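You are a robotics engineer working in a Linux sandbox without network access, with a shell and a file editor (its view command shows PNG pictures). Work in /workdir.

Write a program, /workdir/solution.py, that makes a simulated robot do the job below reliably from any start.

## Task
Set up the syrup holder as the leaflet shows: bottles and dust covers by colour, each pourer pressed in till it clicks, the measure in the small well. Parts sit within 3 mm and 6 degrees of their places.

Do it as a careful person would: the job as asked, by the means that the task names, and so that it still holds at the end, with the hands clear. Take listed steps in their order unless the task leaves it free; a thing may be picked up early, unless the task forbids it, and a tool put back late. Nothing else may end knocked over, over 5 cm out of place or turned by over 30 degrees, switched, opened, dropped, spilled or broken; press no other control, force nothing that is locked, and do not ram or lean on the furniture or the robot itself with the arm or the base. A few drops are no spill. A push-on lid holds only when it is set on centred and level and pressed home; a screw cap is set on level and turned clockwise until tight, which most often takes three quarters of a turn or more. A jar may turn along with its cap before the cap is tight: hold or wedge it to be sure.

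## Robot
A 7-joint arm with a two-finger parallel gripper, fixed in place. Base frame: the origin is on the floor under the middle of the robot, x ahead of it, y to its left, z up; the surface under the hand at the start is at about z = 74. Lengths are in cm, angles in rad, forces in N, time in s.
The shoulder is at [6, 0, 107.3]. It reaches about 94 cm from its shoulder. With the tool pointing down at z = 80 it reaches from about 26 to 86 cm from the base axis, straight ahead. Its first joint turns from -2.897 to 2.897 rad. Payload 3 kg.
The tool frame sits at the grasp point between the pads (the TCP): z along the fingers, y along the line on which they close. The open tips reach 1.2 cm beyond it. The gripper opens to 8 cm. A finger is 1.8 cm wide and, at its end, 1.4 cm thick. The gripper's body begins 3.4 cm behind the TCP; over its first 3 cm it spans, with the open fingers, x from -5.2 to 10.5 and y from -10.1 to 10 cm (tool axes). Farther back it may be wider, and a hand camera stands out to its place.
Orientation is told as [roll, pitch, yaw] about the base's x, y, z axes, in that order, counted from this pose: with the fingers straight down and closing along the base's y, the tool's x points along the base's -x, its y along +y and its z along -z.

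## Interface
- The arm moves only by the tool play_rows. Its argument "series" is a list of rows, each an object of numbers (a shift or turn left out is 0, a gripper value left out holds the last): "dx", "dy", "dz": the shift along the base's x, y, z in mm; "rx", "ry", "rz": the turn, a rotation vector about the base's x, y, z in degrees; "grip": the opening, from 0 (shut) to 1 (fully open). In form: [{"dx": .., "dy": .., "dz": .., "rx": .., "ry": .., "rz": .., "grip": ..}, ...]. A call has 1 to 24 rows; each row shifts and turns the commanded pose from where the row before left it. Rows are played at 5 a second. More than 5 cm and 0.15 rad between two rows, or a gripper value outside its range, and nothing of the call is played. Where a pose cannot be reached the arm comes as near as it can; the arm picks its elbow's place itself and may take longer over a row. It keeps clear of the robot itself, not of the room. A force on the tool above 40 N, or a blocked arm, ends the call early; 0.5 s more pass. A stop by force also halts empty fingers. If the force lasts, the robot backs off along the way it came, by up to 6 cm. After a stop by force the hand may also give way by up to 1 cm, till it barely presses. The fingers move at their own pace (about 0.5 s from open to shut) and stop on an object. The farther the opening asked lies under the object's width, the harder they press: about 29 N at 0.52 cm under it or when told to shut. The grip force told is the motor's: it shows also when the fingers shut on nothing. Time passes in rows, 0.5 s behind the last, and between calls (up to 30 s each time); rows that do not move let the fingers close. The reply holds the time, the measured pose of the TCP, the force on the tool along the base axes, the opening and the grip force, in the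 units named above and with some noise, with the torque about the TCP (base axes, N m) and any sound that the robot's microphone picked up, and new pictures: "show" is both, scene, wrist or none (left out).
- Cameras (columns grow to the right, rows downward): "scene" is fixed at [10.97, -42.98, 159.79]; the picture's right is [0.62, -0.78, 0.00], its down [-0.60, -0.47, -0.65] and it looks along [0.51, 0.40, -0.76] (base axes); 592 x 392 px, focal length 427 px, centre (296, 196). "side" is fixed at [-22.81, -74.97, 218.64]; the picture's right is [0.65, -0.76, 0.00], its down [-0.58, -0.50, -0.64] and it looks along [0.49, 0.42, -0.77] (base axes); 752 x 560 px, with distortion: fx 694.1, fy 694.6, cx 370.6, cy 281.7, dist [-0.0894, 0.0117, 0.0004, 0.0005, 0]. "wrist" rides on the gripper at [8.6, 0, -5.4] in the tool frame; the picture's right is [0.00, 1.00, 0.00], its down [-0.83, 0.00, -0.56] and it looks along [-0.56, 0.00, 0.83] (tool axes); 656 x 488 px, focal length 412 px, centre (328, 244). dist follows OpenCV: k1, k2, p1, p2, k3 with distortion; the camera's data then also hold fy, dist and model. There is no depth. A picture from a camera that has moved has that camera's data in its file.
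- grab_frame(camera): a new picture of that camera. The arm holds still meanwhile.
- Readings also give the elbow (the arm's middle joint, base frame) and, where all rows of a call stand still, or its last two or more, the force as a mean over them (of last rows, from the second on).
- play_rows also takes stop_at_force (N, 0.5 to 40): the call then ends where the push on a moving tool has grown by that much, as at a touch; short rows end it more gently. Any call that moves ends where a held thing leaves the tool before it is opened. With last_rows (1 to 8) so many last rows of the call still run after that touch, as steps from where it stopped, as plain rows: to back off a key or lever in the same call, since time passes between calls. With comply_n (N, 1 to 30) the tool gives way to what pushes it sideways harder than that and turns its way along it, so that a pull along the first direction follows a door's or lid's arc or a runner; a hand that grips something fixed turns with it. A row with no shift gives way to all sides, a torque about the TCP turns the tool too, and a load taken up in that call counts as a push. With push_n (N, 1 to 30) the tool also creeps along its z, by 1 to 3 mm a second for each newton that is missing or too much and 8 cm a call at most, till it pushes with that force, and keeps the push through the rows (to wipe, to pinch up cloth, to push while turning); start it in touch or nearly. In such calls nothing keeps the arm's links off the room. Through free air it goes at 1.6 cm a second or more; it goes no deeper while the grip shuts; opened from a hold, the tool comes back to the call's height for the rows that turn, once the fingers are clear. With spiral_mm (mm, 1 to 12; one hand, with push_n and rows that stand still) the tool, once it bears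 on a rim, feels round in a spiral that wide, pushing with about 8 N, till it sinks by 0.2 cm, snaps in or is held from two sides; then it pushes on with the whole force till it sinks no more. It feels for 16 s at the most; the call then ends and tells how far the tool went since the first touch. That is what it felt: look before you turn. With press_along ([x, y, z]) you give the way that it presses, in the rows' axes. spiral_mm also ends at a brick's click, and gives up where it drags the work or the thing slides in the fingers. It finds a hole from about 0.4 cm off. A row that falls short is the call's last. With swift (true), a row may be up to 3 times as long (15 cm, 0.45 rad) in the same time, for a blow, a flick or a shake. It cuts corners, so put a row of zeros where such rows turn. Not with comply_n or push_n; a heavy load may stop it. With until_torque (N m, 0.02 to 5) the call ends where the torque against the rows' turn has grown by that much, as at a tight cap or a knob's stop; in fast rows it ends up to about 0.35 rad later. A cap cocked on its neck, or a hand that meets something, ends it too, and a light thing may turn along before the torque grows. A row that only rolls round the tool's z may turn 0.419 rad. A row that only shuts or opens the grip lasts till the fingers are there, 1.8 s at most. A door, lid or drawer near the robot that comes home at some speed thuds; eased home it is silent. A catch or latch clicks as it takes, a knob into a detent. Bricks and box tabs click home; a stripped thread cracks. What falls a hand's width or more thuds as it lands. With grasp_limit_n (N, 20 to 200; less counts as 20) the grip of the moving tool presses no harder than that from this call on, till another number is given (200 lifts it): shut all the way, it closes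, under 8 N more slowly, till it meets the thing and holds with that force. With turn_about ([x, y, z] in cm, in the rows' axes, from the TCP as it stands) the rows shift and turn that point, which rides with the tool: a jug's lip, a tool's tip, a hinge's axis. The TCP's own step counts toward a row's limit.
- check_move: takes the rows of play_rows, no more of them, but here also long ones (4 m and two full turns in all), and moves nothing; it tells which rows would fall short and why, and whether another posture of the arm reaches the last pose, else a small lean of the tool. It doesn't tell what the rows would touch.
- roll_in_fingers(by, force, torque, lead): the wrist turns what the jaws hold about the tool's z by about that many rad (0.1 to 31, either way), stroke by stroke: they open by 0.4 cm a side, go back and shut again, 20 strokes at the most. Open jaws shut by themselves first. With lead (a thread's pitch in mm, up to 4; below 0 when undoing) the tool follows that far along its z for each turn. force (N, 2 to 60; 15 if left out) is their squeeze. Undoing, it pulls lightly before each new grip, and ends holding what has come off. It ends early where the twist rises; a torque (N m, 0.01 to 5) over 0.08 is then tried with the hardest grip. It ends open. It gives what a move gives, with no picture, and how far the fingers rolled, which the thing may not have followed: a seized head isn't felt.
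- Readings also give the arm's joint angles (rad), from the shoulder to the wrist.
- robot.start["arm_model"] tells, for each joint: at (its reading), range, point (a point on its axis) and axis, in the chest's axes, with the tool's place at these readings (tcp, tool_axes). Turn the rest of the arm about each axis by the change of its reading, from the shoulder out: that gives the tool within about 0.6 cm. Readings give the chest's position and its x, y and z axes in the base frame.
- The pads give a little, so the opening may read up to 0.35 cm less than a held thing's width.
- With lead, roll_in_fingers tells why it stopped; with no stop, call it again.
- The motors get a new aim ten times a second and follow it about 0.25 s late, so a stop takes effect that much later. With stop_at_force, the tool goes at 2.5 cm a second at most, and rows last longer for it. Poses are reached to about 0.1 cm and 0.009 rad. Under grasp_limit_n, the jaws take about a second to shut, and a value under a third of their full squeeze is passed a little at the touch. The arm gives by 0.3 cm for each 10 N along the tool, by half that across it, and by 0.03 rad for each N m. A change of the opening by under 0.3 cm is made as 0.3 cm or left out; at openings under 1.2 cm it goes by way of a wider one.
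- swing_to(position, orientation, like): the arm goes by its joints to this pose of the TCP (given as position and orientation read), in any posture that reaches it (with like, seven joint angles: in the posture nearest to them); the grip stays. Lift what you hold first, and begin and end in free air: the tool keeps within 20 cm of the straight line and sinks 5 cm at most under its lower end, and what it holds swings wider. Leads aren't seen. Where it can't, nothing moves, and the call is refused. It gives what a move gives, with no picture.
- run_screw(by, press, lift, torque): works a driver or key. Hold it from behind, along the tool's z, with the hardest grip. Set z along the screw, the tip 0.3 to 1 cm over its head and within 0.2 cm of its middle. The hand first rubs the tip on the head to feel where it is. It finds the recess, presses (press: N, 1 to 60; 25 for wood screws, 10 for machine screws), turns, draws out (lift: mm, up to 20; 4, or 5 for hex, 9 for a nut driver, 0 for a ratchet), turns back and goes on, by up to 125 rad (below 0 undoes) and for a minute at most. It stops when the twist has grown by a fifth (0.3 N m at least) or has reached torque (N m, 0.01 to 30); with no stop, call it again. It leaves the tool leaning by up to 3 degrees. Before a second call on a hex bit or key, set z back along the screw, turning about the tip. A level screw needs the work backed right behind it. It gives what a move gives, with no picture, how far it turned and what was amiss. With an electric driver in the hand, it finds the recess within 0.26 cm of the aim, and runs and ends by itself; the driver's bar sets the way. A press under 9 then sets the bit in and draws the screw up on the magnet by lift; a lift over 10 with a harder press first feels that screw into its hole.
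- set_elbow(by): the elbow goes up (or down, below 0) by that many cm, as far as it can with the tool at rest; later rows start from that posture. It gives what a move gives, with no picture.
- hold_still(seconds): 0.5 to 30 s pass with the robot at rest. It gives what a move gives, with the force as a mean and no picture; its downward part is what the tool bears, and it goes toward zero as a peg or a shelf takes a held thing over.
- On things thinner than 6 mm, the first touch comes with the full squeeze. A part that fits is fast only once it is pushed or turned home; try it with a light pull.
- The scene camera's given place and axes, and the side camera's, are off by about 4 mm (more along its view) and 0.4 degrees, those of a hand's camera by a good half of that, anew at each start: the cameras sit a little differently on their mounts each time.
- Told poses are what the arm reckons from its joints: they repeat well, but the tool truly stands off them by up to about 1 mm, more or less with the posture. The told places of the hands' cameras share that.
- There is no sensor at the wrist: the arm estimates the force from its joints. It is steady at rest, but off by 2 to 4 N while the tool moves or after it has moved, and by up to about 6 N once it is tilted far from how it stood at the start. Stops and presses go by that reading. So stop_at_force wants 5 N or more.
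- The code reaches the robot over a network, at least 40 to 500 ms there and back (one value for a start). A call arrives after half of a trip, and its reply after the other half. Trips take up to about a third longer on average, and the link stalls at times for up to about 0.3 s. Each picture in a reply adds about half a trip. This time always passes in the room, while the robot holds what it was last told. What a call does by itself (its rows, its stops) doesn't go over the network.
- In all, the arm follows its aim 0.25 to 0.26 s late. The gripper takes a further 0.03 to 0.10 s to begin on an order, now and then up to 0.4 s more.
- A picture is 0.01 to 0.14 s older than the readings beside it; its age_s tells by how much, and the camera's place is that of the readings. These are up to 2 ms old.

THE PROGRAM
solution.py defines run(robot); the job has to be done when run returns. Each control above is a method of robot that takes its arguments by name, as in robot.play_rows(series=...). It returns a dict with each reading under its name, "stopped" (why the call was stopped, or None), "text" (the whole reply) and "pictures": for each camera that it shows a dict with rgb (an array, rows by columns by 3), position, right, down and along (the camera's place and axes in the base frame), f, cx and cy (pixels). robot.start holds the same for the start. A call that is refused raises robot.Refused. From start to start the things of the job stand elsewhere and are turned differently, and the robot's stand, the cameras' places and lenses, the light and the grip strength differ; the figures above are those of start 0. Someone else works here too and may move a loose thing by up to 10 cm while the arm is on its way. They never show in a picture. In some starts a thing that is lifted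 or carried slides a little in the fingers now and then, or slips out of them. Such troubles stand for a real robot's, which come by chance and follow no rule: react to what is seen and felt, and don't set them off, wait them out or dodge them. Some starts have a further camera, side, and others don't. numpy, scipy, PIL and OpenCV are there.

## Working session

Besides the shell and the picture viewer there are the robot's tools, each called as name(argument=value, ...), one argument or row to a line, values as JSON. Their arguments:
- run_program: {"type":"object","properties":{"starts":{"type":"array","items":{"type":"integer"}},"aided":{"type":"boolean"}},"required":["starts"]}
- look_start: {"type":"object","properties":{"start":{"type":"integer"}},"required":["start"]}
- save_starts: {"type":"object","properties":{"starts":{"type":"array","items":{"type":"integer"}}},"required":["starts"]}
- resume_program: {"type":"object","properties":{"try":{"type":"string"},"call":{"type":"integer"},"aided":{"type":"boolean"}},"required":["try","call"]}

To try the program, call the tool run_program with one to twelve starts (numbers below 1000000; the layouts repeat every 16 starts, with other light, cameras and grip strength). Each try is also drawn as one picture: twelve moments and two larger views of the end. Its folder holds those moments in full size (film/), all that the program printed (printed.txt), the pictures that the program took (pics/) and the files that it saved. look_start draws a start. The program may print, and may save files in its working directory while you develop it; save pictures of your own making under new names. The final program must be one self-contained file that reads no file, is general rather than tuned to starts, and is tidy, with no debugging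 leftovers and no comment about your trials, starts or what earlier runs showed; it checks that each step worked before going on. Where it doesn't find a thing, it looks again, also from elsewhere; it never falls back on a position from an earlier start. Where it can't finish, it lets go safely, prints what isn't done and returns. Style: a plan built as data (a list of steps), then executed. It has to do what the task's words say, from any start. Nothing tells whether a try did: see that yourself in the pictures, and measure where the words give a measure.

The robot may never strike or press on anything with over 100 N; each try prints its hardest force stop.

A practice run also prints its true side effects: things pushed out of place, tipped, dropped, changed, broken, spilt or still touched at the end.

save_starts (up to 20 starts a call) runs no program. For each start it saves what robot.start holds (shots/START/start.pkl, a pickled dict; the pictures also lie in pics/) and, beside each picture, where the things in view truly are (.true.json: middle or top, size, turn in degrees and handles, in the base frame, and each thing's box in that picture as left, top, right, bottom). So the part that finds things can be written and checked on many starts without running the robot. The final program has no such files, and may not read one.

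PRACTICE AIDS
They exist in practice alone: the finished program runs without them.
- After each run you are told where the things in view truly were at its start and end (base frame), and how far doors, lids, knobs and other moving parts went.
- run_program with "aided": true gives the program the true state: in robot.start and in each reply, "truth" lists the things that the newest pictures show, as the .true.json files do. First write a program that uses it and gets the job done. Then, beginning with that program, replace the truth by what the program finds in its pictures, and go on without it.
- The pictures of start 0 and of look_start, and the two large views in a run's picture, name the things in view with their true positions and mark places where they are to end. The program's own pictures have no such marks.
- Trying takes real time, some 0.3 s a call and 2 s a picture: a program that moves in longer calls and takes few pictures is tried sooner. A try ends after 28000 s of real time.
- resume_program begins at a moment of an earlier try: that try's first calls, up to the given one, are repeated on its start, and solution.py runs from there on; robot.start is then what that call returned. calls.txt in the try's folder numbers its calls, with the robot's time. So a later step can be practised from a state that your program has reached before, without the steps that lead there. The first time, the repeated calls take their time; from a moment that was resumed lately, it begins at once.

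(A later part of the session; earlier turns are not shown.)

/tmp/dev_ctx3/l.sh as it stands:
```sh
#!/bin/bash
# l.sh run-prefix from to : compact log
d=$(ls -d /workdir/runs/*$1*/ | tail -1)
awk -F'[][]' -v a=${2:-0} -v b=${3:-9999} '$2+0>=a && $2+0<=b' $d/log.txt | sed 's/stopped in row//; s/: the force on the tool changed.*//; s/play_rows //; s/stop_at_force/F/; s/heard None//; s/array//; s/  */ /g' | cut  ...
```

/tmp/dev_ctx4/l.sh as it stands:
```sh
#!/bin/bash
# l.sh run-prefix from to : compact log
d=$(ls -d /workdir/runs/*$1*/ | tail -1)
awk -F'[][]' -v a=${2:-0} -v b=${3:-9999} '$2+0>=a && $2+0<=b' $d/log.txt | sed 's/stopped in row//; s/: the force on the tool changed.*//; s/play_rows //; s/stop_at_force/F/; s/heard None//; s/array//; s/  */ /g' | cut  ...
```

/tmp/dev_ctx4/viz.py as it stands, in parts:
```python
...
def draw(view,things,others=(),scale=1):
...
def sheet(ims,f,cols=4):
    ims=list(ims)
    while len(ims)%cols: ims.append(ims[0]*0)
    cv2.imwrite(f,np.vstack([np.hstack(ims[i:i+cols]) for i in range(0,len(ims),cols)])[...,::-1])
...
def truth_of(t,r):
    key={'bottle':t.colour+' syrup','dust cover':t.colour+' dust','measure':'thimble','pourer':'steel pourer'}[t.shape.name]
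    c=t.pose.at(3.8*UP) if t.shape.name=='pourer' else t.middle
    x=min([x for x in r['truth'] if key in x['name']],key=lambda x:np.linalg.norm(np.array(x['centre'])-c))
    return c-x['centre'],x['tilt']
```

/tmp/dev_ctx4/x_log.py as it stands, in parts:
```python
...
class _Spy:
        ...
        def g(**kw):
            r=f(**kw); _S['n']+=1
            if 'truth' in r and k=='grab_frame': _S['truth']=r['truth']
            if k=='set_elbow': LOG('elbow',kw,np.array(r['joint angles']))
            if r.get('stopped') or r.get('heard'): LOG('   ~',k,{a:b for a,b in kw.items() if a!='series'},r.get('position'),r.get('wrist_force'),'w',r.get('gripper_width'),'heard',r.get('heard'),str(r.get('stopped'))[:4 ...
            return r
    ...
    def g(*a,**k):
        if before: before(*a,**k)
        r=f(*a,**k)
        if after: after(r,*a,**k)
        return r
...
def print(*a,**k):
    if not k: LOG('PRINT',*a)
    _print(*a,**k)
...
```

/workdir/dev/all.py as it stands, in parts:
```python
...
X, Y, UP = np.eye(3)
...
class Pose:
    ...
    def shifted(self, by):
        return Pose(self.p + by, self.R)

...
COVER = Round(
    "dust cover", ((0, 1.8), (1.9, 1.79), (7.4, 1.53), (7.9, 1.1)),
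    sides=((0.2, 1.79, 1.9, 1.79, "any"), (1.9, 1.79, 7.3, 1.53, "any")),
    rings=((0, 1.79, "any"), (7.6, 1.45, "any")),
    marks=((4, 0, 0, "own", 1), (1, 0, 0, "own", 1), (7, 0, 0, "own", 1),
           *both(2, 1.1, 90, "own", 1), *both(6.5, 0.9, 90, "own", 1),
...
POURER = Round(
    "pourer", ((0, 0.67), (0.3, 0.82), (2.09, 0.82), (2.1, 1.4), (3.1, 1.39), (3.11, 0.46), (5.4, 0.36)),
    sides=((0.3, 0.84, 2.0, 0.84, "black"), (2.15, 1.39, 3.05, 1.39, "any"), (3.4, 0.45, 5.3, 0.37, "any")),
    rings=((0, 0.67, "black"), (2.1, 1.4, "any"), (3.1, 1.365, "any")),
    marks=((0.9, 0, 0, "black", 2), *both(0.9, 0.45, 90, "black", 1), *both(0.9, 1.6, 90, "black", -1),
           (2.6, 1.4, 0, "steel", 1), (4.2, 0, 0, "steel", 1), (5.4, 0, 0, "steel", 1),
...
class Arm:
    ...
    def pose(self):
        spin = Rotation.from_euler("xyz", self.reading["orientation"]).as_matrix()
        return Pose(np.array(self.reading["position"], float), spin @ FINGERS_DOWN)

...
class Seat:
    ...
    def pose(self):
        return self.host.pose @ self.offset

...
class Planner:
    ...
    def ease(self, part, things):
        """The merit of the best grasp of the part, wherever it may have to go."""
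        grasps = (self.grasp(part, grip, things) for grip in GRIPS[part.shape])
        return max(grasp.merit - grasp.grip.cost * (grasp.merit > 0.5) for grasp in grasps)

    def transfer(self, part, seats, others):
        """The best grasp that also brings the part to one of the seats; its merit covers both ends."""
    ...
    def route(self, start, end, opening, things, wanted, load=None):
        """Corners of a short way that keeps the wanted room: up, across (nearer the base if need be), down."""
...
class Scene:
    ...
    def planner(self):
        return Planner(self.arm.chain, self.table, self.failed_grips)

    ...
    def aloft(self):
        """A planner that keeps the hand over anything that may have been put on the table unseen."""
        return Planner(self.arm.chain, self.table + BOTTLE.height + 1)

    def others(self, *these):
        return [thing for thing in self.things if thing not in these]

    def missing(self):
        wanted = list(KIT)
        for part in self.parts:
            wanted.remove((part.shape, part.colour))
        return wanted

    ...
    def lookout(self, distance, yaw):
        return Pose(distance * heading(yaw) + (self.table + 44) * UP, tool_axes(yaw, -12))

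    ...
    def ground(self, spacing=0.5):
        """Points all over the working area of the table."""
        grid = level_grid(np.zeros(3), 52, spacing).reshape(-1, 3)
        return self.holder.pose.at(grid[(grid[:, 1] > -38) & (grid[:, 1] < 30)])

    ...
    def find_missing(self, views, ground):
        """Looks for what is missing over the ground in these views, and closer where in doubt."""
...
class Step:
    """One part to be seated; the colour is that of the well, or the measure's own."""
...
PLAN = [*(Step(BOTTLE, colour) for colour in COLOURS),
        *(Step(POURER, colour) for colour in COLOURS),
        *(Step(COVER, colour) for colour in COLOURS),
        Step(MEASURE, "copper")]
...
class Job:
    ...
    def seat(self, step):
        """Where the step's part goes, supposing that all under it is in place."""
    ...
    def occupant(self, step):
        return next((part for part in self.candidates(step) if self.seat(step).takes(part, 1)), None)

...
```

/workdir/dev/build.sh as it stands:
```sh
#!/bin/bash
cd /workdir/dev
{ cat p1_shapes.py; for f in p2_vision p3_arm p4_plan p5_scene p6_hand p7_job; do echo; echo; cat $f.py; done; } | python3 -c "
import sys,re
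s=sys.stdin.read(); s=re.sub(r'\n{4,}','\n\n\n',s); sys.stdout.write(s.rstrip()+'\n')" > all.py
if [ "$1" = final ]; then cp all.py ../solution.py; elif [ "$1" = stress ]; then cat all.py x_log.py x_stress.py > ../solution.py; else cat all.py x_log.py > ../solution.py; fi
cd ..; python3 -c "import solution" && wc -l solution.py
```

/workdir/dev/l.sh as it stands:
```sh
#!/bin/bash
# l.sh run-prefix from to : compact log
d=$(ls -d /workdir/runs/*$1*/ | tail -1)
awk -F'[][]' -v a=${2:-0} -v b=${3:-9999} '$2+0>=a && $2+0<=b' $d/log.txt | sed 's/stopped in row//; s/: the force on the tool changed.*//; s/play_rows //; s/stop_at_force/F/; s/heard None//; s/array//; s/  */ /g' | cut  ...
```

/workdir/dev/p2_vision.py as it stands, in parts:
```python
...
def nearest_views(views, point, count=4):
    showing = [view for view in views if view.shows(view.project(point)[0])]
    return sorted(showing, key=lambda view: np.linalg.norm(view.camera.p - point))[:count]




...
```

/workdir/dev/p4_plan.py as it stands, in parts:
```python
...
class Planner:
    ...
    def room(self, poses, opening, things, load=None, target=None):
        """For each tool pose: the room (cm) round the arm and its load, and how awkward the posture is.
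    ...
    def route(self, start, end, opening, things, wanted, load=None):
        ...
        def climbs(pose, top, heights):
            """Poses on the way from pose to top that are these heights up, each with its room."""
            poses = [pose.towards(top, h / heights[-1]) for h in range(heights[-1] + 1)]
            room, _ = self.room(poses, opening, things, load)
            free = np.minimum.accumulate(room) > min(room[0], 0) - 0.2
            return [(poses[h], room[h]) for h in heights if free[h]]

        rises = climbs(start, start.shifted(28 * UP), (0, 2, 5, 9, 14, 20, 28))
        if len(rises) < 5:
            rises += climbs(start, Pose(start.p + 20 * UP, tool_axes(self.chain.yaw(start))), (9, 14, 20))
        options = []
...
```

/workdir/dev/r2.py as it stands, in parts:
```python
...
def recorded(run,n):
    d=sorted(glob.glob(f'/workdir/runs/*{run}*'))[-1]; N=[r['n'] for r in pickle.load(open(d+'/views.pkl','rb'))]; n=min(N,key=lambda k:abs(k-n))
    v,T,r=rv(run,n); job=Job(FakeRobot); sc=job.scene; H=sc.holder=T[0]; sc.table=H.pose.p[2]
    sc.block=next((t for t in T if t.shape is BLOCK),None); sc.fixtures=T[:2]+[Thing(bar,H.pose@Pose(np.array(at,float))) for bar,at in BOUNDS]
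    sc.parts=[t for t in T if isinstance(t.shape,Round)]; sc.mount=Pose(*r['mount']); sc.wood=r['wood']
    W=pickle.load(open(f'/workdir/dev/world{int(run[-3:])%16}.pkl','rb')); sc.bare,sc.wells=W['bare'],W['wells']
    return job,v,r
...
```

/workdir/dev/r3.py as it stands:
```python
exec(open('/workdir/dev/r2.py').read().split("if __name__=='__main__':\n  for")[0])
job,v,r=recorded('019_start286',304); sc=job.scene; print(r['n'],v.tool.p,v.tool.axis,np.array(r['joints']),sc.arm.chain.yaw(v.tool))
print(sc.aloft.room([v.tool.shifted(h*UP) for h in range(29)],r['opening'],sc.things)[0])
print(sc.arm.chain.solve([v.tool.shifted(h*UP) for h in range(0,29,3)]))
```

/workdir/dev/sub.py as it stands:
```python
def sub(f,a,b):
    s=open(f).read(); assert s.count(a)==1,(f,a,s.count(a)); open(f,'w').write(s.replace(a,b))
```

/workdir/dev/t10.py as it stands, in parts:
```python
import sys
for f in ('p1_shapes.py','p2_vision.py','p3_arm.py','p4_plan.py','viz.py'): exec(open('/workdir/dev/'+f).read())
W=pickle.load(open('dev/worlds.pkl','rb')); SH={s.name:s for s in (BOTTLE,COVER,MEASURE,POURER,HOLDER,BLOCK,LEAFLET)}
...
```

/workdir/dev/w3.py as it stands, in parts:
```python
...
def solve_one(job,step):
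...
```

```bash
cd /workdir/dev; cat > s16.py <<'E'
exec(open('/workdir/dev/r2.py').read().split("if __name__=='__main__':\n  for")[0])
def trial(run,ns,close,point):
    job,v,r=recorded(run,ns[0]); sc=job.scene; V=[rv(run,n)[0] for n in ns]; C=[rv(run,n)[0] for n in close]
    asked=[]
    def lr(p,*a): asked.append(p.round(1)); return nearest_views(C+V,p,3)
    sc.look_round=lr; before=list(sc.parts); g=sc.ground(); t0=time.time()
    print('missing',[(a.name,b) for a,b in sc.missing()])
    sc.find_missing(V,g[np.linalg.norm(g-np.r_[point,77],axis=1)<20])
    new=[p for p in sc.parts if p not in before]; T=dict(truth=[t for n in ns for t in rv(run,n)[2]['truth']])
    print(run,[(p.name,p.pose.p.round(1),round(p.tilt),round(p.match,2),truth_of(p,T)) for p in new],'asked',asked,round(time.time()-t0))
    for p in new:
        st=next(s for s in PLAN if s.shape is p.shape and (s.colour==p.colour or p.shape is POURER) and not job.occupant(s)) 
        tr=sc.planner.transfer(p,[job.seat(st)],sc.others(p)); print('  direct',tr.merit,'ease',sc.planner.ease(p,sc.things))
    return [draw(x,new) for x in V[:3]]
ims=trial('019_start285',(73,75,77,80),(88,90,92),(66.9,6.8))+trial('019_start285',(797,799,801,803),(805,807,809,811,813,815),(50.5,-5.3))
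sheet(ims,'/workdir/v/a.png',3)
E
python3 s16.py
```

```text
missing [('bottle', 'red')]
019_start285 [('red bottle', array([68.8,  3.3, 78. ]), 0, 0.69, (array([0.05, 0.02, 0.02]), 0))] asked [array([68.9,  3.3, 86. ])] 11
  direct 1.9985696620497728 ease 1.9985696620497728
missing [('bottle', 'red'), ('pourer', ''), ('pourer', '')]
019_start285 [('pourer', array([49.4, -2.9, 75.4]), 90, 0.56, (array([-0.  , -0.02,  0.09]), 92)), ('red bottle', array([53.5,  3.4, 79.2]), 90, 0.66, (array([ 0.07, -0.06, -0.  ]), 90)), ('pourer', array([52.1, 13.3, 78.3]), 103, 0.7, (array([ 0.11, -0.03,  0.12]), 104))] asked [array([53.5, -4.6, 79.2]), array([54.6, 12.4, 77.7])] 53
  direct -5.0 ease -1.345504031456106
  direct -5.0 ease 1.4648934676400458
  direct -5.0 ease 1.120026262012645
```

View /workdir/v/a.png

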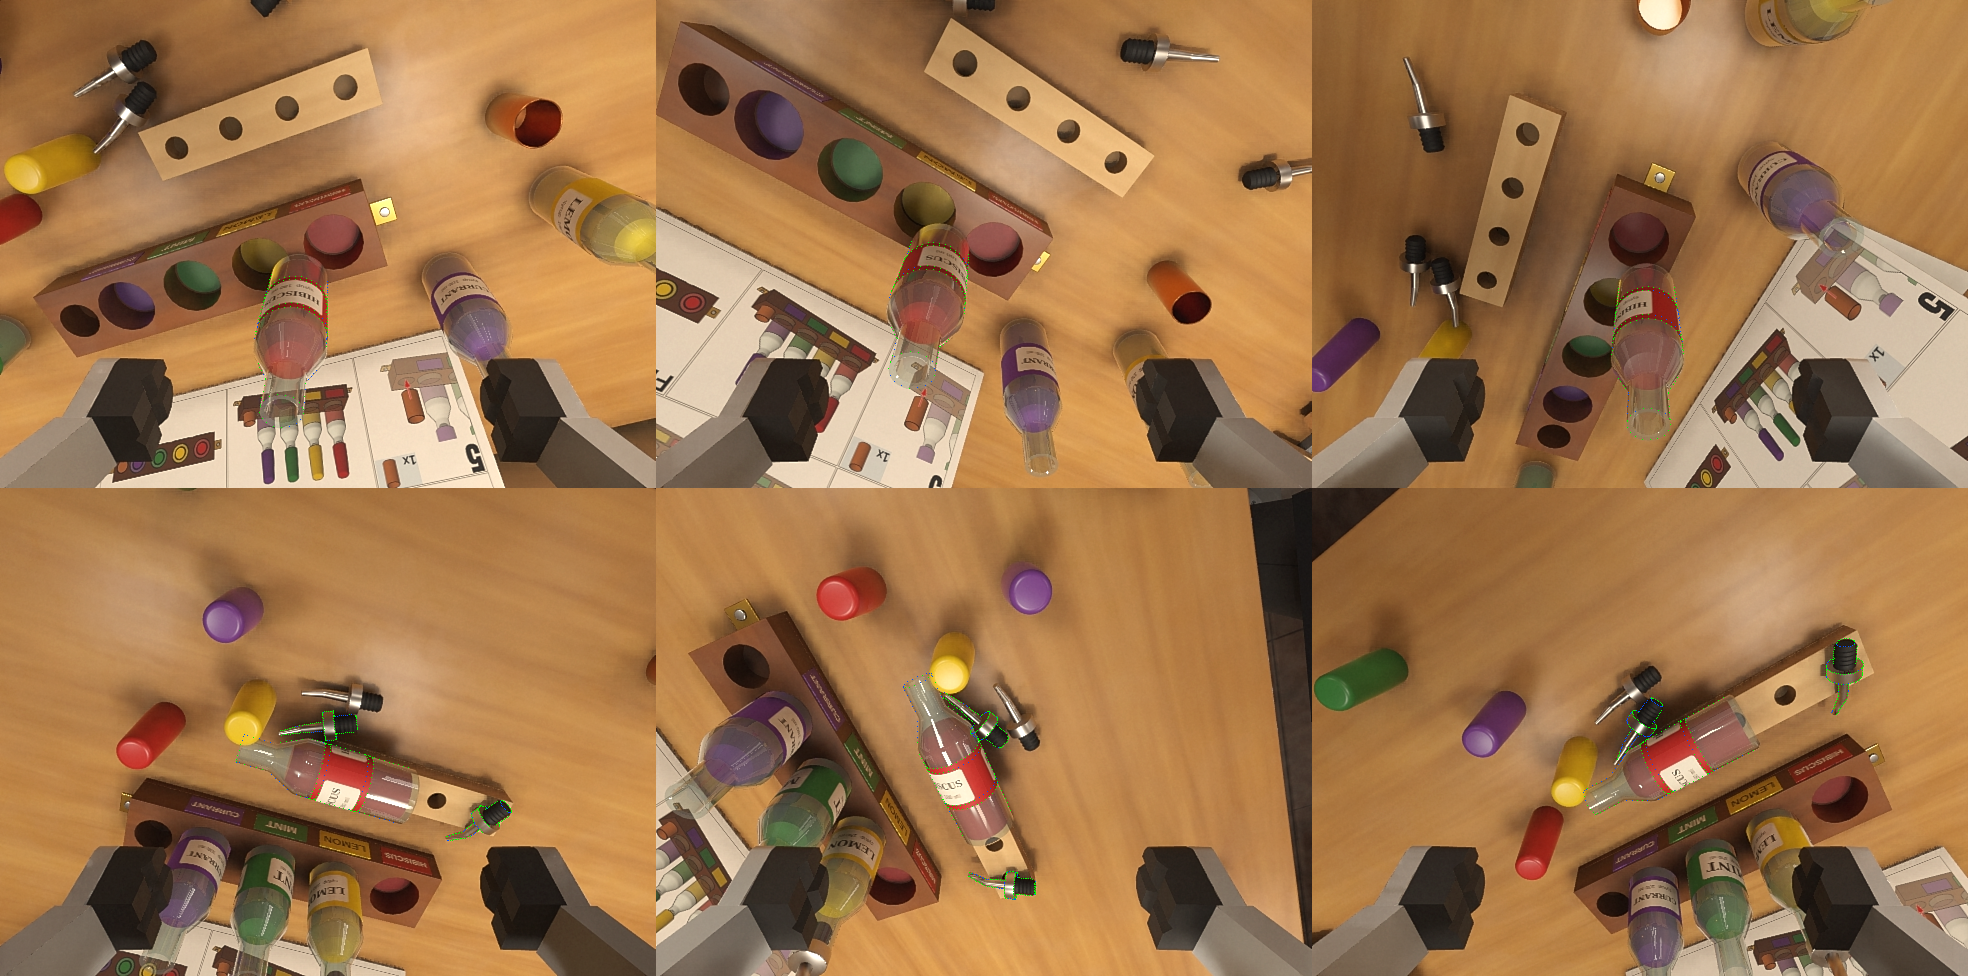

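```bash
cd /workdir/dev; cat > r5.py <<'E'
exec(open('/workdir/dev/r2.py').read().split("if __name__=='__main__':\n  for")[0])
for run,n,shape,col in (('019_start291',403,COVER,'yellow'),('019_start293',603,POURER,'yellow')):
    job,v,r=recorded(run,n); sc=job.scene; step=Step(shape,col); job.early_moves=0; t0=time.time()
    for s in PLAN:
        if s.shape is POURER and job.occupant(s): job.clicked.add(s)
    print(run,n,solve_one(job,step),round(time.time()-t0),flush=True)
job,v,r=recorded('019_start286',304); sc=job.scene
print([c.p for c in sc.aloft.route(v.tool,sc.lookout(55,0),r['opening'],sc.things,3)])
E
(timeout 570 python3 w3.py D 0 14 > /tmp/w3d.txt 2>&1 &); timeout 570 python3 r5.py; timeout 300 python3 w3.py M 0 10; cat /tmp/w3d.txt
```

```text
019_start291 403 (True, ['yD>8(0.6)', 'yD>5(1.5)', 'yD0(2.0)']) 50
019_start293 603 (True, ['P>19(0.5)', 'P5(0.8)']) 160
0 ok  r 58 axis 6 ease -1.15 push9@45[23s] M>6(1.4) M3(1.6) 44s
1 ok  r 56 axis -40 ease -0.27 push5@120[11s] M>6(1.4) M1(1.6) 29s
2 ok  r 53 axis 142 ease 1.67 M1(1.6) 2s
3 ok  r 65 axis 167 ease 1.66 M3(1.4) 8s
4 ok  r 53 axis 75 ease -0.93 push11@180[2s] M>6(1.3) M1(1.6) 14s
5 ok  r 45 axis 81 ease 1.58 M3(1.5) 3s
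6 ok  r 73 axis 73 ease 1.32 M>9(1.3) M1(1.6) 17s
7 ok  r 61 axis 57 ease 1.89 M1(1.6) 7s
8 ok  r 56 axis -106 ease 1.65 M>7(1.4) M1(1.6) 10s
9 ok  r 48 axis -72 ease 1.27 M>6(1.3) M1(1.6) 11s
bad 0 of 10
0 ok  r 40 axis -52 ease 1.66 pD5(1.6) 1s
1 BAD r 54 axis 93 ease -1.72 push5@0[31s] push5@-180[4s] push5@0[32s] push5@-180[5s] push5@0[35s] push5@-180[5s] push5@0[30s] push5@-180[5s] 188s
2 ok  r 59 axis 20 ease 1.27 pD>7(1.3) pD5(1.6) 11s
3 ok  r 45 axis 24 ease 1.69 pD>7(1.3) pD5(1.5) 8s
4 ok  r 62 axis 93 ease 1.61 gD>8(1.4) gD5(1.6) 10s
5 ok  r 54 axis 83 ease 1.58 gD>7(1.3) gD5(1.6) 10s
6 ok  r 55 axis 78 ease 1.08 yD>7(1.1) yD5(1.6) 9s
7 ok  r 67 axis -153 ease 1.66 pD>8(1.4) pD5(1.5) 9s
8 ok  r 50 axis -43 ease -1.46 pD>0(1.7) gD>7(1.0) gD5(1.6) 14s
9 ok  r 51 axis -80 ease 1.27 yD5(1.3) 2s
10 ok  r 43 axis -116 ease 1.62 pD5(1.5) 1s
11 ok  r 53 axis 144 ease 1.64 rD5(1.4) 1s
12 ok  r 63 axis -55 ease 1.63 gD5(1.5) 1s
13 ok  r 49 axis 37 ease 1.22 pD>7(1.2) pD5(1.6) 9s
bad 1 of 14Traceback (most recent call last):
  File "/workdir/dev/r5.py", line 8, in <module>
    print([c.p for c in sc.aloft.route(v.tool,sc.lookout(55,0),r['opening'],sc.things,3)])
                        ~~~~~~~~~~~~~~^^^^^^^^^^^^^^^^^^^^^^^^^^^^^^^^^^^^^^^^^^^^^^^^^^
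  File "<string>", line 1212, in route
Setback: no free way was found
```

```bash
cd /workdir/dev; python3 r3.py; cat r1.py; ./l.sh 019_start286 285 320 200 | head -30
```

```text
304 [ 69.71 -11.26  94.98] [-0.49  0.68 -0.54] [-0.55  1.33  0.73  0.46  0.01  2.19 -2.25] 125.97941690863857
[-5. -5. -5. -5. -5. -5. -5. -5. -5. -5. -5. -5. -5. -5. -5. -5. -5. -5. -5. -5. -5. -5. -5. -5. -5. -5. -5. -5. -5.]
(array([[-0.38,  1.26,  0.02,  0.45,  0.6 ,  2.24, -2.39],
       [-0.39,  1.23,  0.05,  0.45,  0.6 ,  2.26, -2.36],
       [-0.4 ,  1.15,  0.07,  0.52,  0.59,  2.27, -2.34],
       [-0.4 ,  1.23,  0.07,  0.3 ,  0.64,  2.38, -2.25],
       [-0.41,  1.16,  0.09,  0.37,  0.63,  2.39, -2.25],
       [-0.4 ,  1.22,  0.05,  0.19,  0.73,  2.49, -2.17],
       [-0.41,  1.18,  0.04,  0.19,  0.75,  2.52, -2.14],
       [-0.41,  1.14,  0.04,  0.19,  0.77,  2.55, -2.11],
       [-0.42,  1.11,  0.04,  0.19,  0.79,  2.58, -2.09],
       [-0.42,  1.07,  0.03,  0.19,  0.81,  2.61, -2.07]]), array([ 0.05, -1.  , -1.  , -1.  , -1.  , -1.  , -1.  , -1.  , -1.  , -1.  ]))
import sys
exec(open('/workdir/dev/all.py').read()); exec(open('/workdir/dev/viz.py').read())
chain=Chain(pickle.load(open('/workdir/shots/2/start.pkl','rb')))
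v,T,r=rv('017_start284',262); H=T[0]; T+=[Thing(bar,H.pose@Pose(np.array(at,float))) for bar,at in BOUNDS]
part=[t for t in T if t.name=='purple bottle'][0]; O=[t for t in T if t is not part]
part.pose=Pose(np.array([91.28,19.3,74.29])); hold=part.pose.inverse()@v.tool
pl=Planner(chain,74.03); seat=Seat(H,Pose(np.array([8.5,0,0.8])),3.2)
deg,m=pl.placing(hold,2.5,seat,O,v.tool); print(deg,m)
end=rolled(seat.pose,deg).shifted(5.2*UP)@hold; load=part.placed(hold.inverse())
print(pl.room([v.tool.shifted(h*UP) for h in range(29)],2.5,O,load)[0]); print(pl.room([end.shifted(h*UP) for h in range(21)],2.5,O,load)[0])
print(chain.yaw(v.tool),chain.yaw(end),v.tool.p,end.p,v.tool.axis,end.axis)
t0=time.time()
try: print([c.p for c in pl.route(v.tool,end,2.5,O,2.5,load)])
except Setback as e: print(e)
print(time.time()-t0)
print([(t.name,t.pose.p) for t in T[:7]])
[290] picked pourer [ 39.58 -19.72 75.35] tilt 90.1 m 0.52 err [-0.01 -0.07 0.05] tilt 92 yaw 30.0 w 2.67 q [-0.9 0.62 0.27 2.12 -0.01 1.11 0.24]
[292] held pourer [ 39.6 -19.7 76.96] tilt 90.9 m 0.84 err [ 0.04 -0.02 0.1 ] tilt 92 yaw 30.0 shift [ 0.03 -0.03 -0.1 ] turn 0.8
[295] held pourer [66.4 -6.69 92.81] tilt 6.0 m 0.79 err [-0. -0.04 0.09] tilt 7 yaw -63.0 shift [-0.04 0.02 -0.09] turn 6.0
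[297] held pourer [66.47 -6.56 92.83] tilt 0.7 m 0.78 err [-0.06 -0.02 0.03] tilt 1 yaw -63.0 shift [0.01 0.02 0.04] turn 0.9
[298] lined up; host shift [0.01 0. 0.02] 0.5
[300] ~ {'F': 15} [66.79, -7.05, 91.84] [4.7, -0.6, -0.8] w 2.66 13
[301] ~ {'F': 20} [66.81, -7.07, 91.72] [3.8, 0.2, -1.0] w 2.66 heard snap 11
[301] pressed True off [ 0.02 -0.03 0. ]
[301] seated off [ 0.02 -0.03 0. ] 0.3
[304] look_round [66.47 -6.59 91.43] (-45, 45)
[304] PRINT pourer in the green bottle: no free way was found; looking again
[304] look_round [66.47 -6.59 77.01] (-75, -25, 25, 75)
[304] PRINT Stopped: no free way was found
[304] PRINT Not done: pourer in the yellow bottle, pourer in the green bottle, pourer in the purple bottle, red dust cover, yellow dust cover, green dust cover, purple dust cover, copper measure
[304] end t 957
```

```bash
cd /workdir/dev; python3 - <<'E'
from sub import sub
sub('p4_plan.py','''            return [(poses[h], room[h]) for h in heights if free[h]]

        rises = climbs(start, start.shifted(28 * UP), (0, 2, 5, 9, 14, 20, 28))
        if len(rises) < 5:
''','''            return [(poses[h], room[h]) for h in heights if free[h]]

        rises = climbs(start, start.shifted(28 * UP), (0, 2, 5, 9, 14, 20, 28))
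        if not any(room > 0.5 for _, room in rises[4:]):
''')
E
./build.sh; cat > r6.py <<'E'
exec(open('/workdir/dev/r2.py').read().split("if __name__=='__main__':\n  for")[0])
job,v,r=recorded('019_start286',304); sc=job.scene
print([(c.p,c.axis) for c in sc.aloft.route(v.tool,sc.lookout(55,0),r['opening'],sc.things,3)])
E
python3 r6.py; python3 r1.py | tail -3; python3 w3.py D 1, ; 
```

```text
1923 solution.py
[(array([ 69.71, -11.26, 103.98]), array([-0.3 ,  0.42, -0.85])), (array([ 55.  ,   0.  , 118.01]), array([-0.21,  0.  , -0.98])), (array([ 55.  ,   0.  , 118.01]), array([-0.21,  0.  , -0.98]))]
[array([ 91.33,  19.22, 104.25]), array([ 77.67,  16.15, 104.25]), array([ 71.49, -18.53, 115.99]), array([ 71.49, -18.53,  95.99])]
4.59689474105835
[('holder', array([71.44, -9.94, 74.03])), ('leaflet', array([89.96, -7.36, 87.08])), ('pourer block', array([53.73, -9.3 , 74.03])), ('red bottle', array([ 84.18, -36.53,  74.03])), ('yellow bottle', array([71.4 , -4.42, 74.84])), ('green bottle', array([ 71.4 , -11.37,  74.85])), ('purple bottle', array([91.28, 19.3 , 74.29]))]
1 BAD r 54 axis 93 ease -1.72 push5@0[25s] push5@-180[3s] push5@0[26s] push5@-180[4s] push5@0[25s] push5@-180[4s] push5@0[24s] push5@-180[3s] 152s
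bad 1 of 1
```

View /workdir/v/D.png

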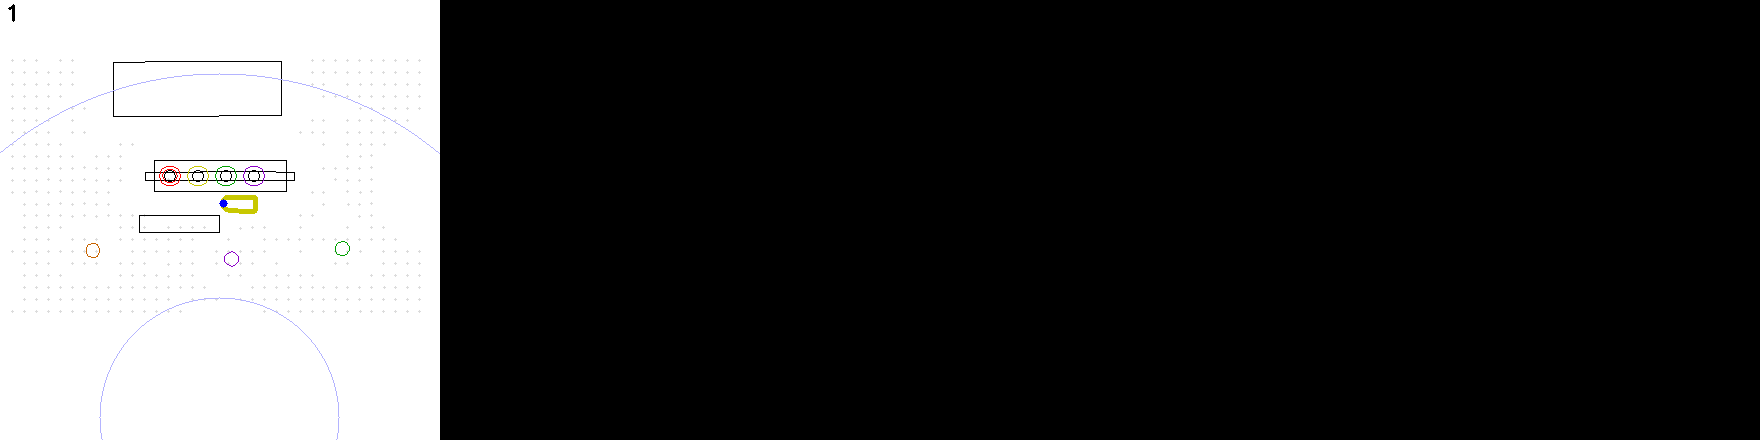

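run_program(
  starts=[300,301,302,303,304,305],
  aided=true,
)

```text
start 300: the program ran to its end; ended at 968 s after 403 calls; force stops 0; side effects: none; picture: runs/020_start300/film.png
truly, at the start (base frame, cm): red syrup bottle middle [84.1, -36.6, 82.0], turned -44.0 degrees; red dust cover middle [60.8, -26.2, 77.9], turned 0.0 degrees; yellow syrup bottle middle [71.1, 21.3, 82.0], turned 138.0 degrees; yellow dust cover middle [62.8, -17.2, 77.9], turned 60.0 degrees; green syrup bottle middle [71.6, -38.2, 82.0], turned 107.0 degrees; green dust cover middle [57.1, -39.8, 77.9], turned -120.0 degrees; purple syrup bottle middle [91.2, 19.2, 82.0], turned 179.0 degrees; purple dust cover middle [45.6, -15.8, 77.9], turned 48.0 degrees; copper thimble measure middle [53.5, 7.5, 77.1], turned -108.0 degrees; steel pourer middle [70.0, 12.6, 75.3], turned 32.0 degrees; steel pourer middle [65.0, 1.5, 75.3], turned -108.0 degrees; steel pourer middle [53.5, -11.8, 78.3], turned -94.0 degrees; steel pourer middle [64.4, -7.1, 75.3], turned -135.0 degrees; pourer block middle [53.7, -9.3, 75.3], turned -94.0 degrees
truly, at the end (base frame, cm): red syrup bottle middle [71.3, 2.4, 82.8], turned -24.0 degrees; red dust cover middle [71.3, 2.4, 93.8], turned 5.0 degrees; yellow syrup bottle middle [71.4, -4.6, 82.8], turned 138.0 degrees; yellow dust cover middle [71.4, -4.6, 93.8], turned 71.0 degrees; green syrup bottle middle [71.4, -11.6, 82.8], turned 108.0 degrees; green dust cover middle [71.3, -11.5, 93.8], turned -141.0 degrees; purple syrup bottle middle [71.4, -18.5, 82.8], turned -171.0 degrees; purple dust cover middle [71.4, -18.6, 93.8], turned 87.0 degrees; copper thimble measure middle [71.3, -23.8, 77.9], turned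 172.0 degrees; steel pourer middle [71.4, -4.6, 92.5], turned -125.0 degrees; steel pourer middle [71.4, -18.5, 92.5], turned 49.0 degrees; steel pourer middle [71.3, 2.4, 92.5], turned -91.0 degrees; steel pourer middle [71.4, -11.6, 92.5], turned -62.0 degrees
freeing a pourer: the pourer did not stay as it was put; looking again
The syrup holder is set up.

start 301: the program ran to its end; ended at 1502 s after 631 calls; force stops 2, the hardest at 50 N; side effects: none; picture: runs/020_start301/film.png
truly, at the start (base frame, cm): red syrup bottle middle [75.1, -26.3, 82.0], turned 75.0 degrees; red dust cover middle [55.3, -20.5, 77.9], turned -89.0 degrees; yellow syrup bottle middle [69.9, 28.6, 82.0], turned -5.0 degrees; yellow dust cover middle [52.2, -12.1, 77.9], turned -93.0 degrees; green syrup bottle middle [66.9, -30.9, 82.0], turned 21.0 degrees; green dust cover middle [33.5, -22.7, 77.9], turned -170.0 degrees; purple syrup bottle middle [75.2, 16.9, 82.0], turned 88.0 degrees; purple dust cover middle [42.6, -15.8, 77.9], turned -115.0 degrees; copper thimble measure middle [61.2, 25.2, 77.1], turned -16.0 degrees; steel pourer middle [45.3, 11.2, 75.3], turned 116.0 degrees; steel pourer middle [60.5, 8.3, 75.3], turned -93.0 degrees; steel pourer middle [47.3, -5.1, 75.3], turned -4.0 degrees; steel pourer middle [51.0, -6.3, 75.3], turned -142.0 degrees; pourer block middle [54.4, 5.0, 75.3], turned -90.0 degrees
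truly, at the end (base frame, cm): red syrup bottle middle [66.4, 7.5, 82.8], turned 96.0 degrees; red dust cover middle [66.5, 7.6, 93.8], turned -89.0 degrees; yellow syrup bottle middle [66.4, 0.5, 82.8], turned -4.0 degrees; yellow dust cover middle [66.3, 0.4, 93.8], turned -43.0 degrees; green syrup bottle middle [66.4, -6.5, 82.8], turned 55.0 degrees; green dust cover middle [66.4, -6.5, 93.8], turned 179.0 degrees; purple syrup bottle middle [66.4, -13.5, 82.8], turned 58.0 degrees; purple dust cover middle [66.4, -13.6, 93.8], turned -75.0 degrees; copper thimble measure middle [66.4, -18.8, 77.9], turned -60.0 degrees; steel pourer middle [66.4, 0.5, 92.5], turned -44.0 degrees; steel pourer middle [66.4, 7.5, 92.5], turned -54.0 degrees; steel pourer middle [66.4, -6.5, 92.5], turned -66.0 degrees; steel pourer middle [66.4, -13.5, 92.5], turned -53.0 degrees
red bottle: the red bottle would not go in; looking again
green bottle: the green bottle would not go in; looking again
copper measure: stopped in row 7: the force on the tool passed its limit at 44 N (the readings are from after the stop); the commanded pose is now the measured one; looking again
copper measure: stopped in row 7: the force on the tool passed its limit at 50 N (the readings are from after the stop); the commanded pose is now the measured one; looking again
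The syrup holder is set up.

start 302: the program ran to its end; ended at 1108 s after 420 calls; force stops 0; side effects: none; picture: runs/020_start302/film.png
truly, at the start (base frame, cm): red syrup bottle middle [75.1, -34.7, 82.0], turned -140.0 degrees; red dust cover middle [62.6, -26.9, 77.9], turned -164.0 degrees; yellow syrup bottle middle [74.4, 15.4, 82.0], turned 97.0 degrees; yellow dust cover middle [47.2, -8.9, 77.9], turned -175.0 degrees; green syrup bottle middle [76.2, -17.4, 82.0], turned -103.0 degrees; green dust cover middle [56.2, -25.9, 77.9], turned 173.0 degrees; purple syrup bottle middle [72.0, 27.5, 82.0], turned -29.0 degrees; purple dust cover middle [58.7, -13.7, 77.9], turned 156.0 degrees; copper thimble measure middle [58.2, 28.0, 77.1], turned -44.0 degrees; steel pourer middle [47.4, 16.1, 75.3], turned 96.0 degrees; steel pourer middle [39.7, -4.5, 75.3], turned 178.0 degrees; steel pourer middle [49.3, 8.7, 75.3], turned 35.0 degrees; steel pourer middle [60.3, -1.9, 75.3], turned -13.0 degrees; brass spacer middle [47.7, 51.0, 78.6], turned -90.0 degrees; blue reservoir middle [39.9, 54.0, 78.2], turned -90.0 degrees; glass beaker middle [30.9, 54.5, 77.3], turned -90.0 degrees
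truly, at the end (base frame, cm): red syrup bottle middle [66.4, 7.4, 82.8], turned -141.0 degrees; red dust cover middle [66.3, 7.3, 93.8], turned -164.0 degrees; yellow syrup bottle middle [66.5, 0.4, 82.8], turned 97.0 degrees; yellow dust cover middle [66.5, 0.3, 93.8], turned -134.0 degrees; green syrup bottle middle [66.3, -6.6, 82.8], turned -103.0 degrees; green dust cover middle [66.3, -6.7, 93.8], turned -156.0 degrees; purple syrup bottle middle [66.3, -13.4, 82.8], turned -24.0 degrees; purple dust cover middle [66.3, -13.5, 93.8], turned -173.0 degrees; copper thimble measure middle [66.5, -18.7, 77.9], turned -133.0 degrees; steel pourer middle [66.5, 0.4, 92.5], turned -54.0 degrees; steel pourer middle [66.3, -6.6, 92.5], turned -35.0 degrees; steel pourer middle [66.3, -13.4, 92.5], turned 99.0 degrees; steel pourer middle [66.4, 7.4, 92.5], turned -54.0 degrees
pourer in the green bottle: the pourer slipped out; looking again
The syrup holder is set up.

start 303: the program ran to its end; ended at 213 s after 78 calls; force stops 0; side effects: none; picture: runs/020_start303/film.png
truly, at the start (base frame, cm): red syrup bottle middle [39.7, -77.7, 82.0], turned -46.0 degrees; red dust cover middle [30.3, -51.3, 77.9], turned -37.0 degrees; yellow syrup bottle middle [67.9, -26.7, 82.0], turned 140.0 degrees; yellow dust cover middle [34.0, -31.9, 77.9], turned -143.0 degrees; green syrup bottle middle [31.7, -61.2, 82.0], turned -27.0 degrees; green dust cover middle [18.9, -47.8, 77.9], turned 142.0 degrees; purple syrup bottle middle [81.7, -34.6, 82.0], turned -84.0 degrees; purple dust cover middle [30.4, -38.4, 77.9], turned -61.0 degrees; copper thimble measure middle [67.7, -15.6, 77.1], turned 72.0 degrees; steel pourer middle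 [44.5, -15.8, 75.3], turned -3.0 degrees; steel pourer middle [56.4, -28.3, 75.3], turned 24.0 degrees; steel pourer middle [47.3, -29.6, 78.3], turned -135.0 degrees; steel pourer middle [38.9, -23.0, 75.3], turned -117.0 degrees; pourer block middle [49.1, -27.9, 75.3], turned -135.0 degrees
truly, at the end (base frame, cm): red syrup bottle middle [39.7, -77.7, 82.0], turned -46.0 degrees; red dust cover middle [30.3, -51.3, 77.9], turned -37.0 degrees; yellow syrup bottle middle [67.9, -26.7, 82.0], turned 140.0 degrees; yellow dust cover middle [34.0, -31.9, 77.9], turned -143.0 degrees; green syrup bottle middle [31.7, -61.2, 82.0], turned -27.0 degrees; green dust cover middle [18.9, -47.8, 77.9], turned 142.0 degrees; purple syrup bottle middle [81.7, -34.6, 82.0], turned -84.0 degrees; purple dust cover middle [30.4, -38.4, 77.9], turned -61.0 degrees; copper thimble measure middle [67.7, -15.6, 77.1], turned 72.0 degrees; steel pourer middle [44.5, -15.8, 75.3], turned -3.0 degrees; steel pourer middle [57.2, -6.8, 75.3], turned 12.0 degrees; steel pourer middle [54.3, -22.5, 78.3], turned -140.0 degrees; steel pourer middle [38.9, -23.0, 75.3], turned -117.0 degrees; brass spacer middle [76.9, 9.4, 78.6], turned -135.0 degrees; pourer block middle [49.1, -27.9, 75.3], turned -135.0 degrees; blue reservoir middle [73.5, 17.0, 78.2], turned -135.0 degrees
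freeing a pourer: no free way was found; looking again
Stopped: no free way was found
Not done: red bottle, yellow bottle, green bottle, purple bottle, pourer in the red bottle, pourer in the yellow bottle, pourer in the green bottle, pourer in the purple bottle, red dust cover, yellow dust cover, green dust cover, purple dust cover, copper measure

start 304: the program ran to its end; ended at 883 s after 396 calls; force stops 0; side effects: none; picture: runs/020_start304/film.png
truly, at the start (base frame, cm): red syrup bottle middle [73.5, -28.2, 82.0], turned -125.0 degrees; red dust cover middle [55.8, -14.9, 77.9], turned -116.0 degrees; yellow syrup bottle middle [74.9, 11.9, 82.0], turned -172.0 degrees; yellow dust cover middle [47.9, -9.4, 77.9], turned -145.0 degrees; green syrup bottle middle [69.2, -36.9, 82.0], turned -69.0 degrees; green dust cover middle [45.5, -34.9, 77.9], turned 88.0 degrees; purple syrup bottle middle [73.9, 25.3, 82.0], turned 143.0 degrees; purple dust cover middle [40.0, -11.9, 77.9], turned -113.0 degrees; copper thimble measure middle [58.8, 25.9, 77.1], turned 94.0 degrees; steel pourer middle [63.2, 18.4, 75.3], turned -3.0 degrees; steel pourer middle [46.7, 11.6, 75.3], turned 44.0 degrees; steel pourer middle [43.5, 2.5, 75.3], turned -93.0 degrees; steel pourer middle [61.2, -4.8, 75.8], turned 33.0 degrees; brass spacer middle [47.7, 51.0, 78.6], turned -90.0 degrees; blue reservoir middle [39.9, 54.0, 78.2], turned -90.0 degrees; brass spacer middle [47.7, 56.0, 78.6], turned -90.0 degrees
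truly, at the end (base frame, cm): red syrup bottle middle [66.4, 7.5, 82.8], turned -125.0 degrees; red dust cover middle [66.5, 7.5, 93.8], turned -116.0 degrees; yellow syrup bottle middle [66.3, 0.4, 82.8], turned -172.0 degrees; yellow dust cover middle [66.3, 0.3, 93.8], turned -125.0 degrees; green syrup bottle middle [66.3, -6.5, 82.8], turned -68.0 degrees; green dust cover middle [66.3, -6.6, 93.8], turned 148.0 degrees; purple syrup bottle middle [66.4, -13.5, 82.8], turned 144.0 degrees; purple dust cover middle [66.3, -13.6, 93.8], turned -82.0 degrees; copper thimble measure middle [66.4, -18.7, 77.9], turned -5.0 degrees; steel pourer middle [66.4, -13.5, 92.5], turned -74.0 degrees; steel pourer middle [66.3, 0.4, 92.5], turned -59.0 degrees; steel pourer middle [66.3, -6.5, 92.5], turned -109.0 degrees; steel pourer middle [66.4, 7.5, 92.5], turned -81.0 degrees
The syrup holder is set up.

start 305: the program ran to its end; ended at 1434 s after 552 calls; force stops 1, the hardest at 40 N; side effects: none; picture: runs/020_start305/film.png
truly, at the start (base frame, cm): red syrup bottle middle [76.4, -22.1, 82.0], turned -149.0 degrees; red dust cover middle [52.1, -20.4, 77.9], turned 51.0 degrees; yellow syrup bottle middle [60.2, 29.4, 82.0], turned -114.0 degrees; yellow dust cover middle [57.9, -6.4, 77.9], turned -85.0 degrees; green syrup bottle middle [59.4, -21.6, 82.0], turned -103.0 degrees; green dust cover middle [48.3, -30.6, 77.9], turned 134.0 degrees; purple syrup bottle middle [79.7, 32.9, 82.0], turned 9.0 degrees; purple dust cover middle [45.8, -3.0, 77.9], turned 109.0 degrees; copper thimble measure middle [47.8, 31.7, 77.1], turned -46.0 degrees; steel pourer middle [58.6, 16.5, 75.3], turned -95.0 degrees; steel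 pourer middle [54.4, 12.5, 78.3], turned -90.0 degrees; steel pourer middle [45.3, 8.5, 75.3], turned -41.0 degrees; steel pourer middle [60.6, 5.0, 75.9], turned -113.0 degrees; pourer block middle [54.4, 10.0, 75.3], turned -90.0 degrees
truly, at the end (base frame, cm): red syrup bottle middle [66.3, 12.4, 82.8], turned -150.0 degrees; red dust cover middle [66.4, 12.5, 93.8], turned 51.0 degrees; yellow syrup bottle middle [66.3, 5.5, 82.8], turned -114.0 degrees; yellow dust cover middle [66.2, 5.4, 93.8], turned -49.0 degrees; green syrup bottle middle [66.4, -1.6, 82.8], turned -103.0 degrees; green dust cover middle [66.4, -1.6, 93.8], turned 113.0 degrees; purple syrup bottle middle [66.4, -8.6, 82.8], turned -32.0 degrees; purple dust cover middle [66.5, -8.5, 93.8], turned 128.0 degrees; copper thimble measure middle [66.4, -13.8, 77.9], turned -156.0 degrees; steel pourer middle [66.3, 5.5, 92.5], turned -37.0 degrees; steel pourer middle [66.3, 12.4, 92.5], turned -92.0 degrees; steel pourer middle [66.4, -8.6, 92.5], turned -142.0 degrees; steel pourer middle [66.4, -1.6, 92.5], turned -63.0 degrees
pourer in the yellow bottle: the pourer did not stay as it was put; looking again
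pourer in the purple bottle: the pourer had to be pushed free; looking again
The syrup holder is set up.
```

```bash
cd /workdir/dev; ./l.sh 020_start303 0 9999 220
```

```text
[2] elbow {'by': 2.4619084968037157} [-0.44 -0.4 -0.5 2.2 -0.2 1.3 -0.86]
[31] searched; missing [] True ['pourer [ 35.92 -20.62 75.47] tilt 90.2 m 0.54 err [-0.07 -0.07 0.15] tilt 92 yaw -117.0']
[31] holder [ 50.47 -43.37 73.97] 0.85 [-0.08 0.02 0.24] [-0.18 0.03 -0.13] missing [] t 184
[31] holder:0.85 leaflet:0.68 neighbour:0.00 neighbour:0.00 wall:0.00 tabs:0.00 pourer block:0.78 red bottle:0.65 yellow bottle:0.59 green bottle:0.61 purple bottle:0.66 red dust cover:0.73 yellow dust cover:0.60 green d
[31] == choose freeing a pourer | pourer [ 47.28 -29.57 74.47] tilt 0.0 m 0.66 err [-0.02 0.03 -0.03] tilt 0 yaw -135.0 merit 1.48 seat (([ 54.36, -22.51, 74.47]), 2.1) t 226 clock 54.1
[35] grip 0 merit 1.48 open 2.8
[41] picked pourer [ 47.3 -29.6 74.47] tilt 0.0 m 0.66 err [-0. -0. -0.03] tilt 0 yaw -135.0 w 0.72 q [-0.68 0.43 0.05 2.35 -0.07 0.36 -0.56]
[43] held pourer [ 47.31 -29.65 78.09] tilt 0.7 m 0.63 err [-0.02 -0.01 -0.01] tilt 1 yaw -135.0 shift [-0.03 -0.03 0.04] turn 0.5
[45] held pourer [ 54.41 -22.49 78.51] tilt 0.5 m 0.68 err [-0.02 0.02 0.01] tilt 1 yaw -140.0 shift [-0.01 0. -0. ] turn 0.2
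[46] lined up; host shift [-0.01 -0.02 0. ] 0.84
[48] ~ {'F': 7} [54.31, -22.49, 78.99] [1.1, -0.4, 3.4] w 0.72 10
[48] pressed True off [-0.04 0.04 0.03]
[48] seated off [-0.04 0.04 0.03] 0.0
[51] look_round [ 54.35 -22.53 77.17] (-45, 45)
[56] recheck pourer [ 54.33 -22.49 74.47] tilt 0.0 m 0.64 err [ 0.03 0.01 -0.03] tilt 0 yaw -140.0
[56] released True pourer [ 54.33 -22.49 74.47] tilt 0.0 m 0.66 err [ 0.03 0.01 -0.03] tilt 0 yaw -140.0 bend -138
[56] == choose freeing a pourer | pourer [ 52.9 -29.86 75.39] tilt 90.0 m 0.64 err [-0.04 0.01 0.08] tilt 92 yaw 24.0 merit 0.83 seat (([55.72, -3.44, 75.42]), 0.0) t 404 clock 135.2
[60] grip 13 merit 1.13 open 3.0
[66] picked pourer [ 52.94 -29.95 75.35] tilt 90.0 m 0.64 err [-0.08 0.08 0.05] tilt 92 yaw 24.0 w 0.9 q [-0.44 0.56 -0.09 2.21 -0.2 0.24 0.77]
[68] held pourer [ 52.92 -30.09 76.91] tilt 91.4 m 0.72 err [ 0. -0.05 0.01] tilt 94 yaw 86.0 shift [-0.1 -0.07 -0.04] turn 1.3
[72] held pourer [55.57 -3.47 77.28] tilt 91.9 m 0.70 err [-0.02 -0.01 0.05] tilt 94 yaw -6.0 shift [-0.1 -0.09 -0.03] turn 1.7
[73] lined up; host shift [0. 0. 0.] 0.85
[75] ~ {'F': 7} [57.14, -5.73, 77.54] [0.5, 0.0, 2.0] w 0.9 9
[75] pressed True off [ 0.01 -0.03 0.08]
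[75] seated off [ 0.01 -0.03 0.08] 90.6
[78] look_round [56.82 -5.92 75.34] (-45, 45)
[78] PRINT freeing a pourer: no free way was found; looking again
[78] look_round [56.82 -5.92 76.97] (-75, -25, 25, 75)
[78] PRINT Stopped: no free way was found
[78] PRINT Not done: red bottle, yellow bottle, green bottle, purple bottle, pourer in the red bottle, pourer in the yellow bottle, pourer in the green bottle, pourer in the purple bottle, red dust cover, yellow dust cov
[78] end t 460
```

```bash
cd /workdir/dev; grep -n "PRINT\|passed its" ../runs/020_start301/log.txt | cut -c1-220; grep -n "PRINT\|passed its" ../runs/020_start305/log.txt | cut -c1-220;  grep -n "PRINT\|passed its" ../runs/020_start300/log.txt | cut -c1-220
```

```text
39:[101] PRINT red bottle: the red bottle would not go in; looking again
80:[191] PRINT green bottle: the green bottle would not go in; looking again
242:[541] PRINT copper measure: stopped in row 7: the force on the tool passed its limit at 44 N (the readings are from after the stop); the commanded pose is now the measured one; looking again
266:[588] PRINT copper measure: stopped in row 7: the force on the tool passed its limit at 50 N (the readings are from after the stop); the commanded pose is now the measured one; looking again
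283:[631] PRINT The syrup holder is set up.
84:[201] PRINT pourer in the yellow bottle: the pourer did not stay as it was put; looking again
147:[350] PRINT pourer in the purple bottle: the pourer had to be pushed free; looking again
234:[552] PRINT The syrup holder is set up.
16:[63] PRINT freeing a pourer: the pourer did not stay as it was put; looking again
176:[403] PRINT The syrup holder is set up.
```

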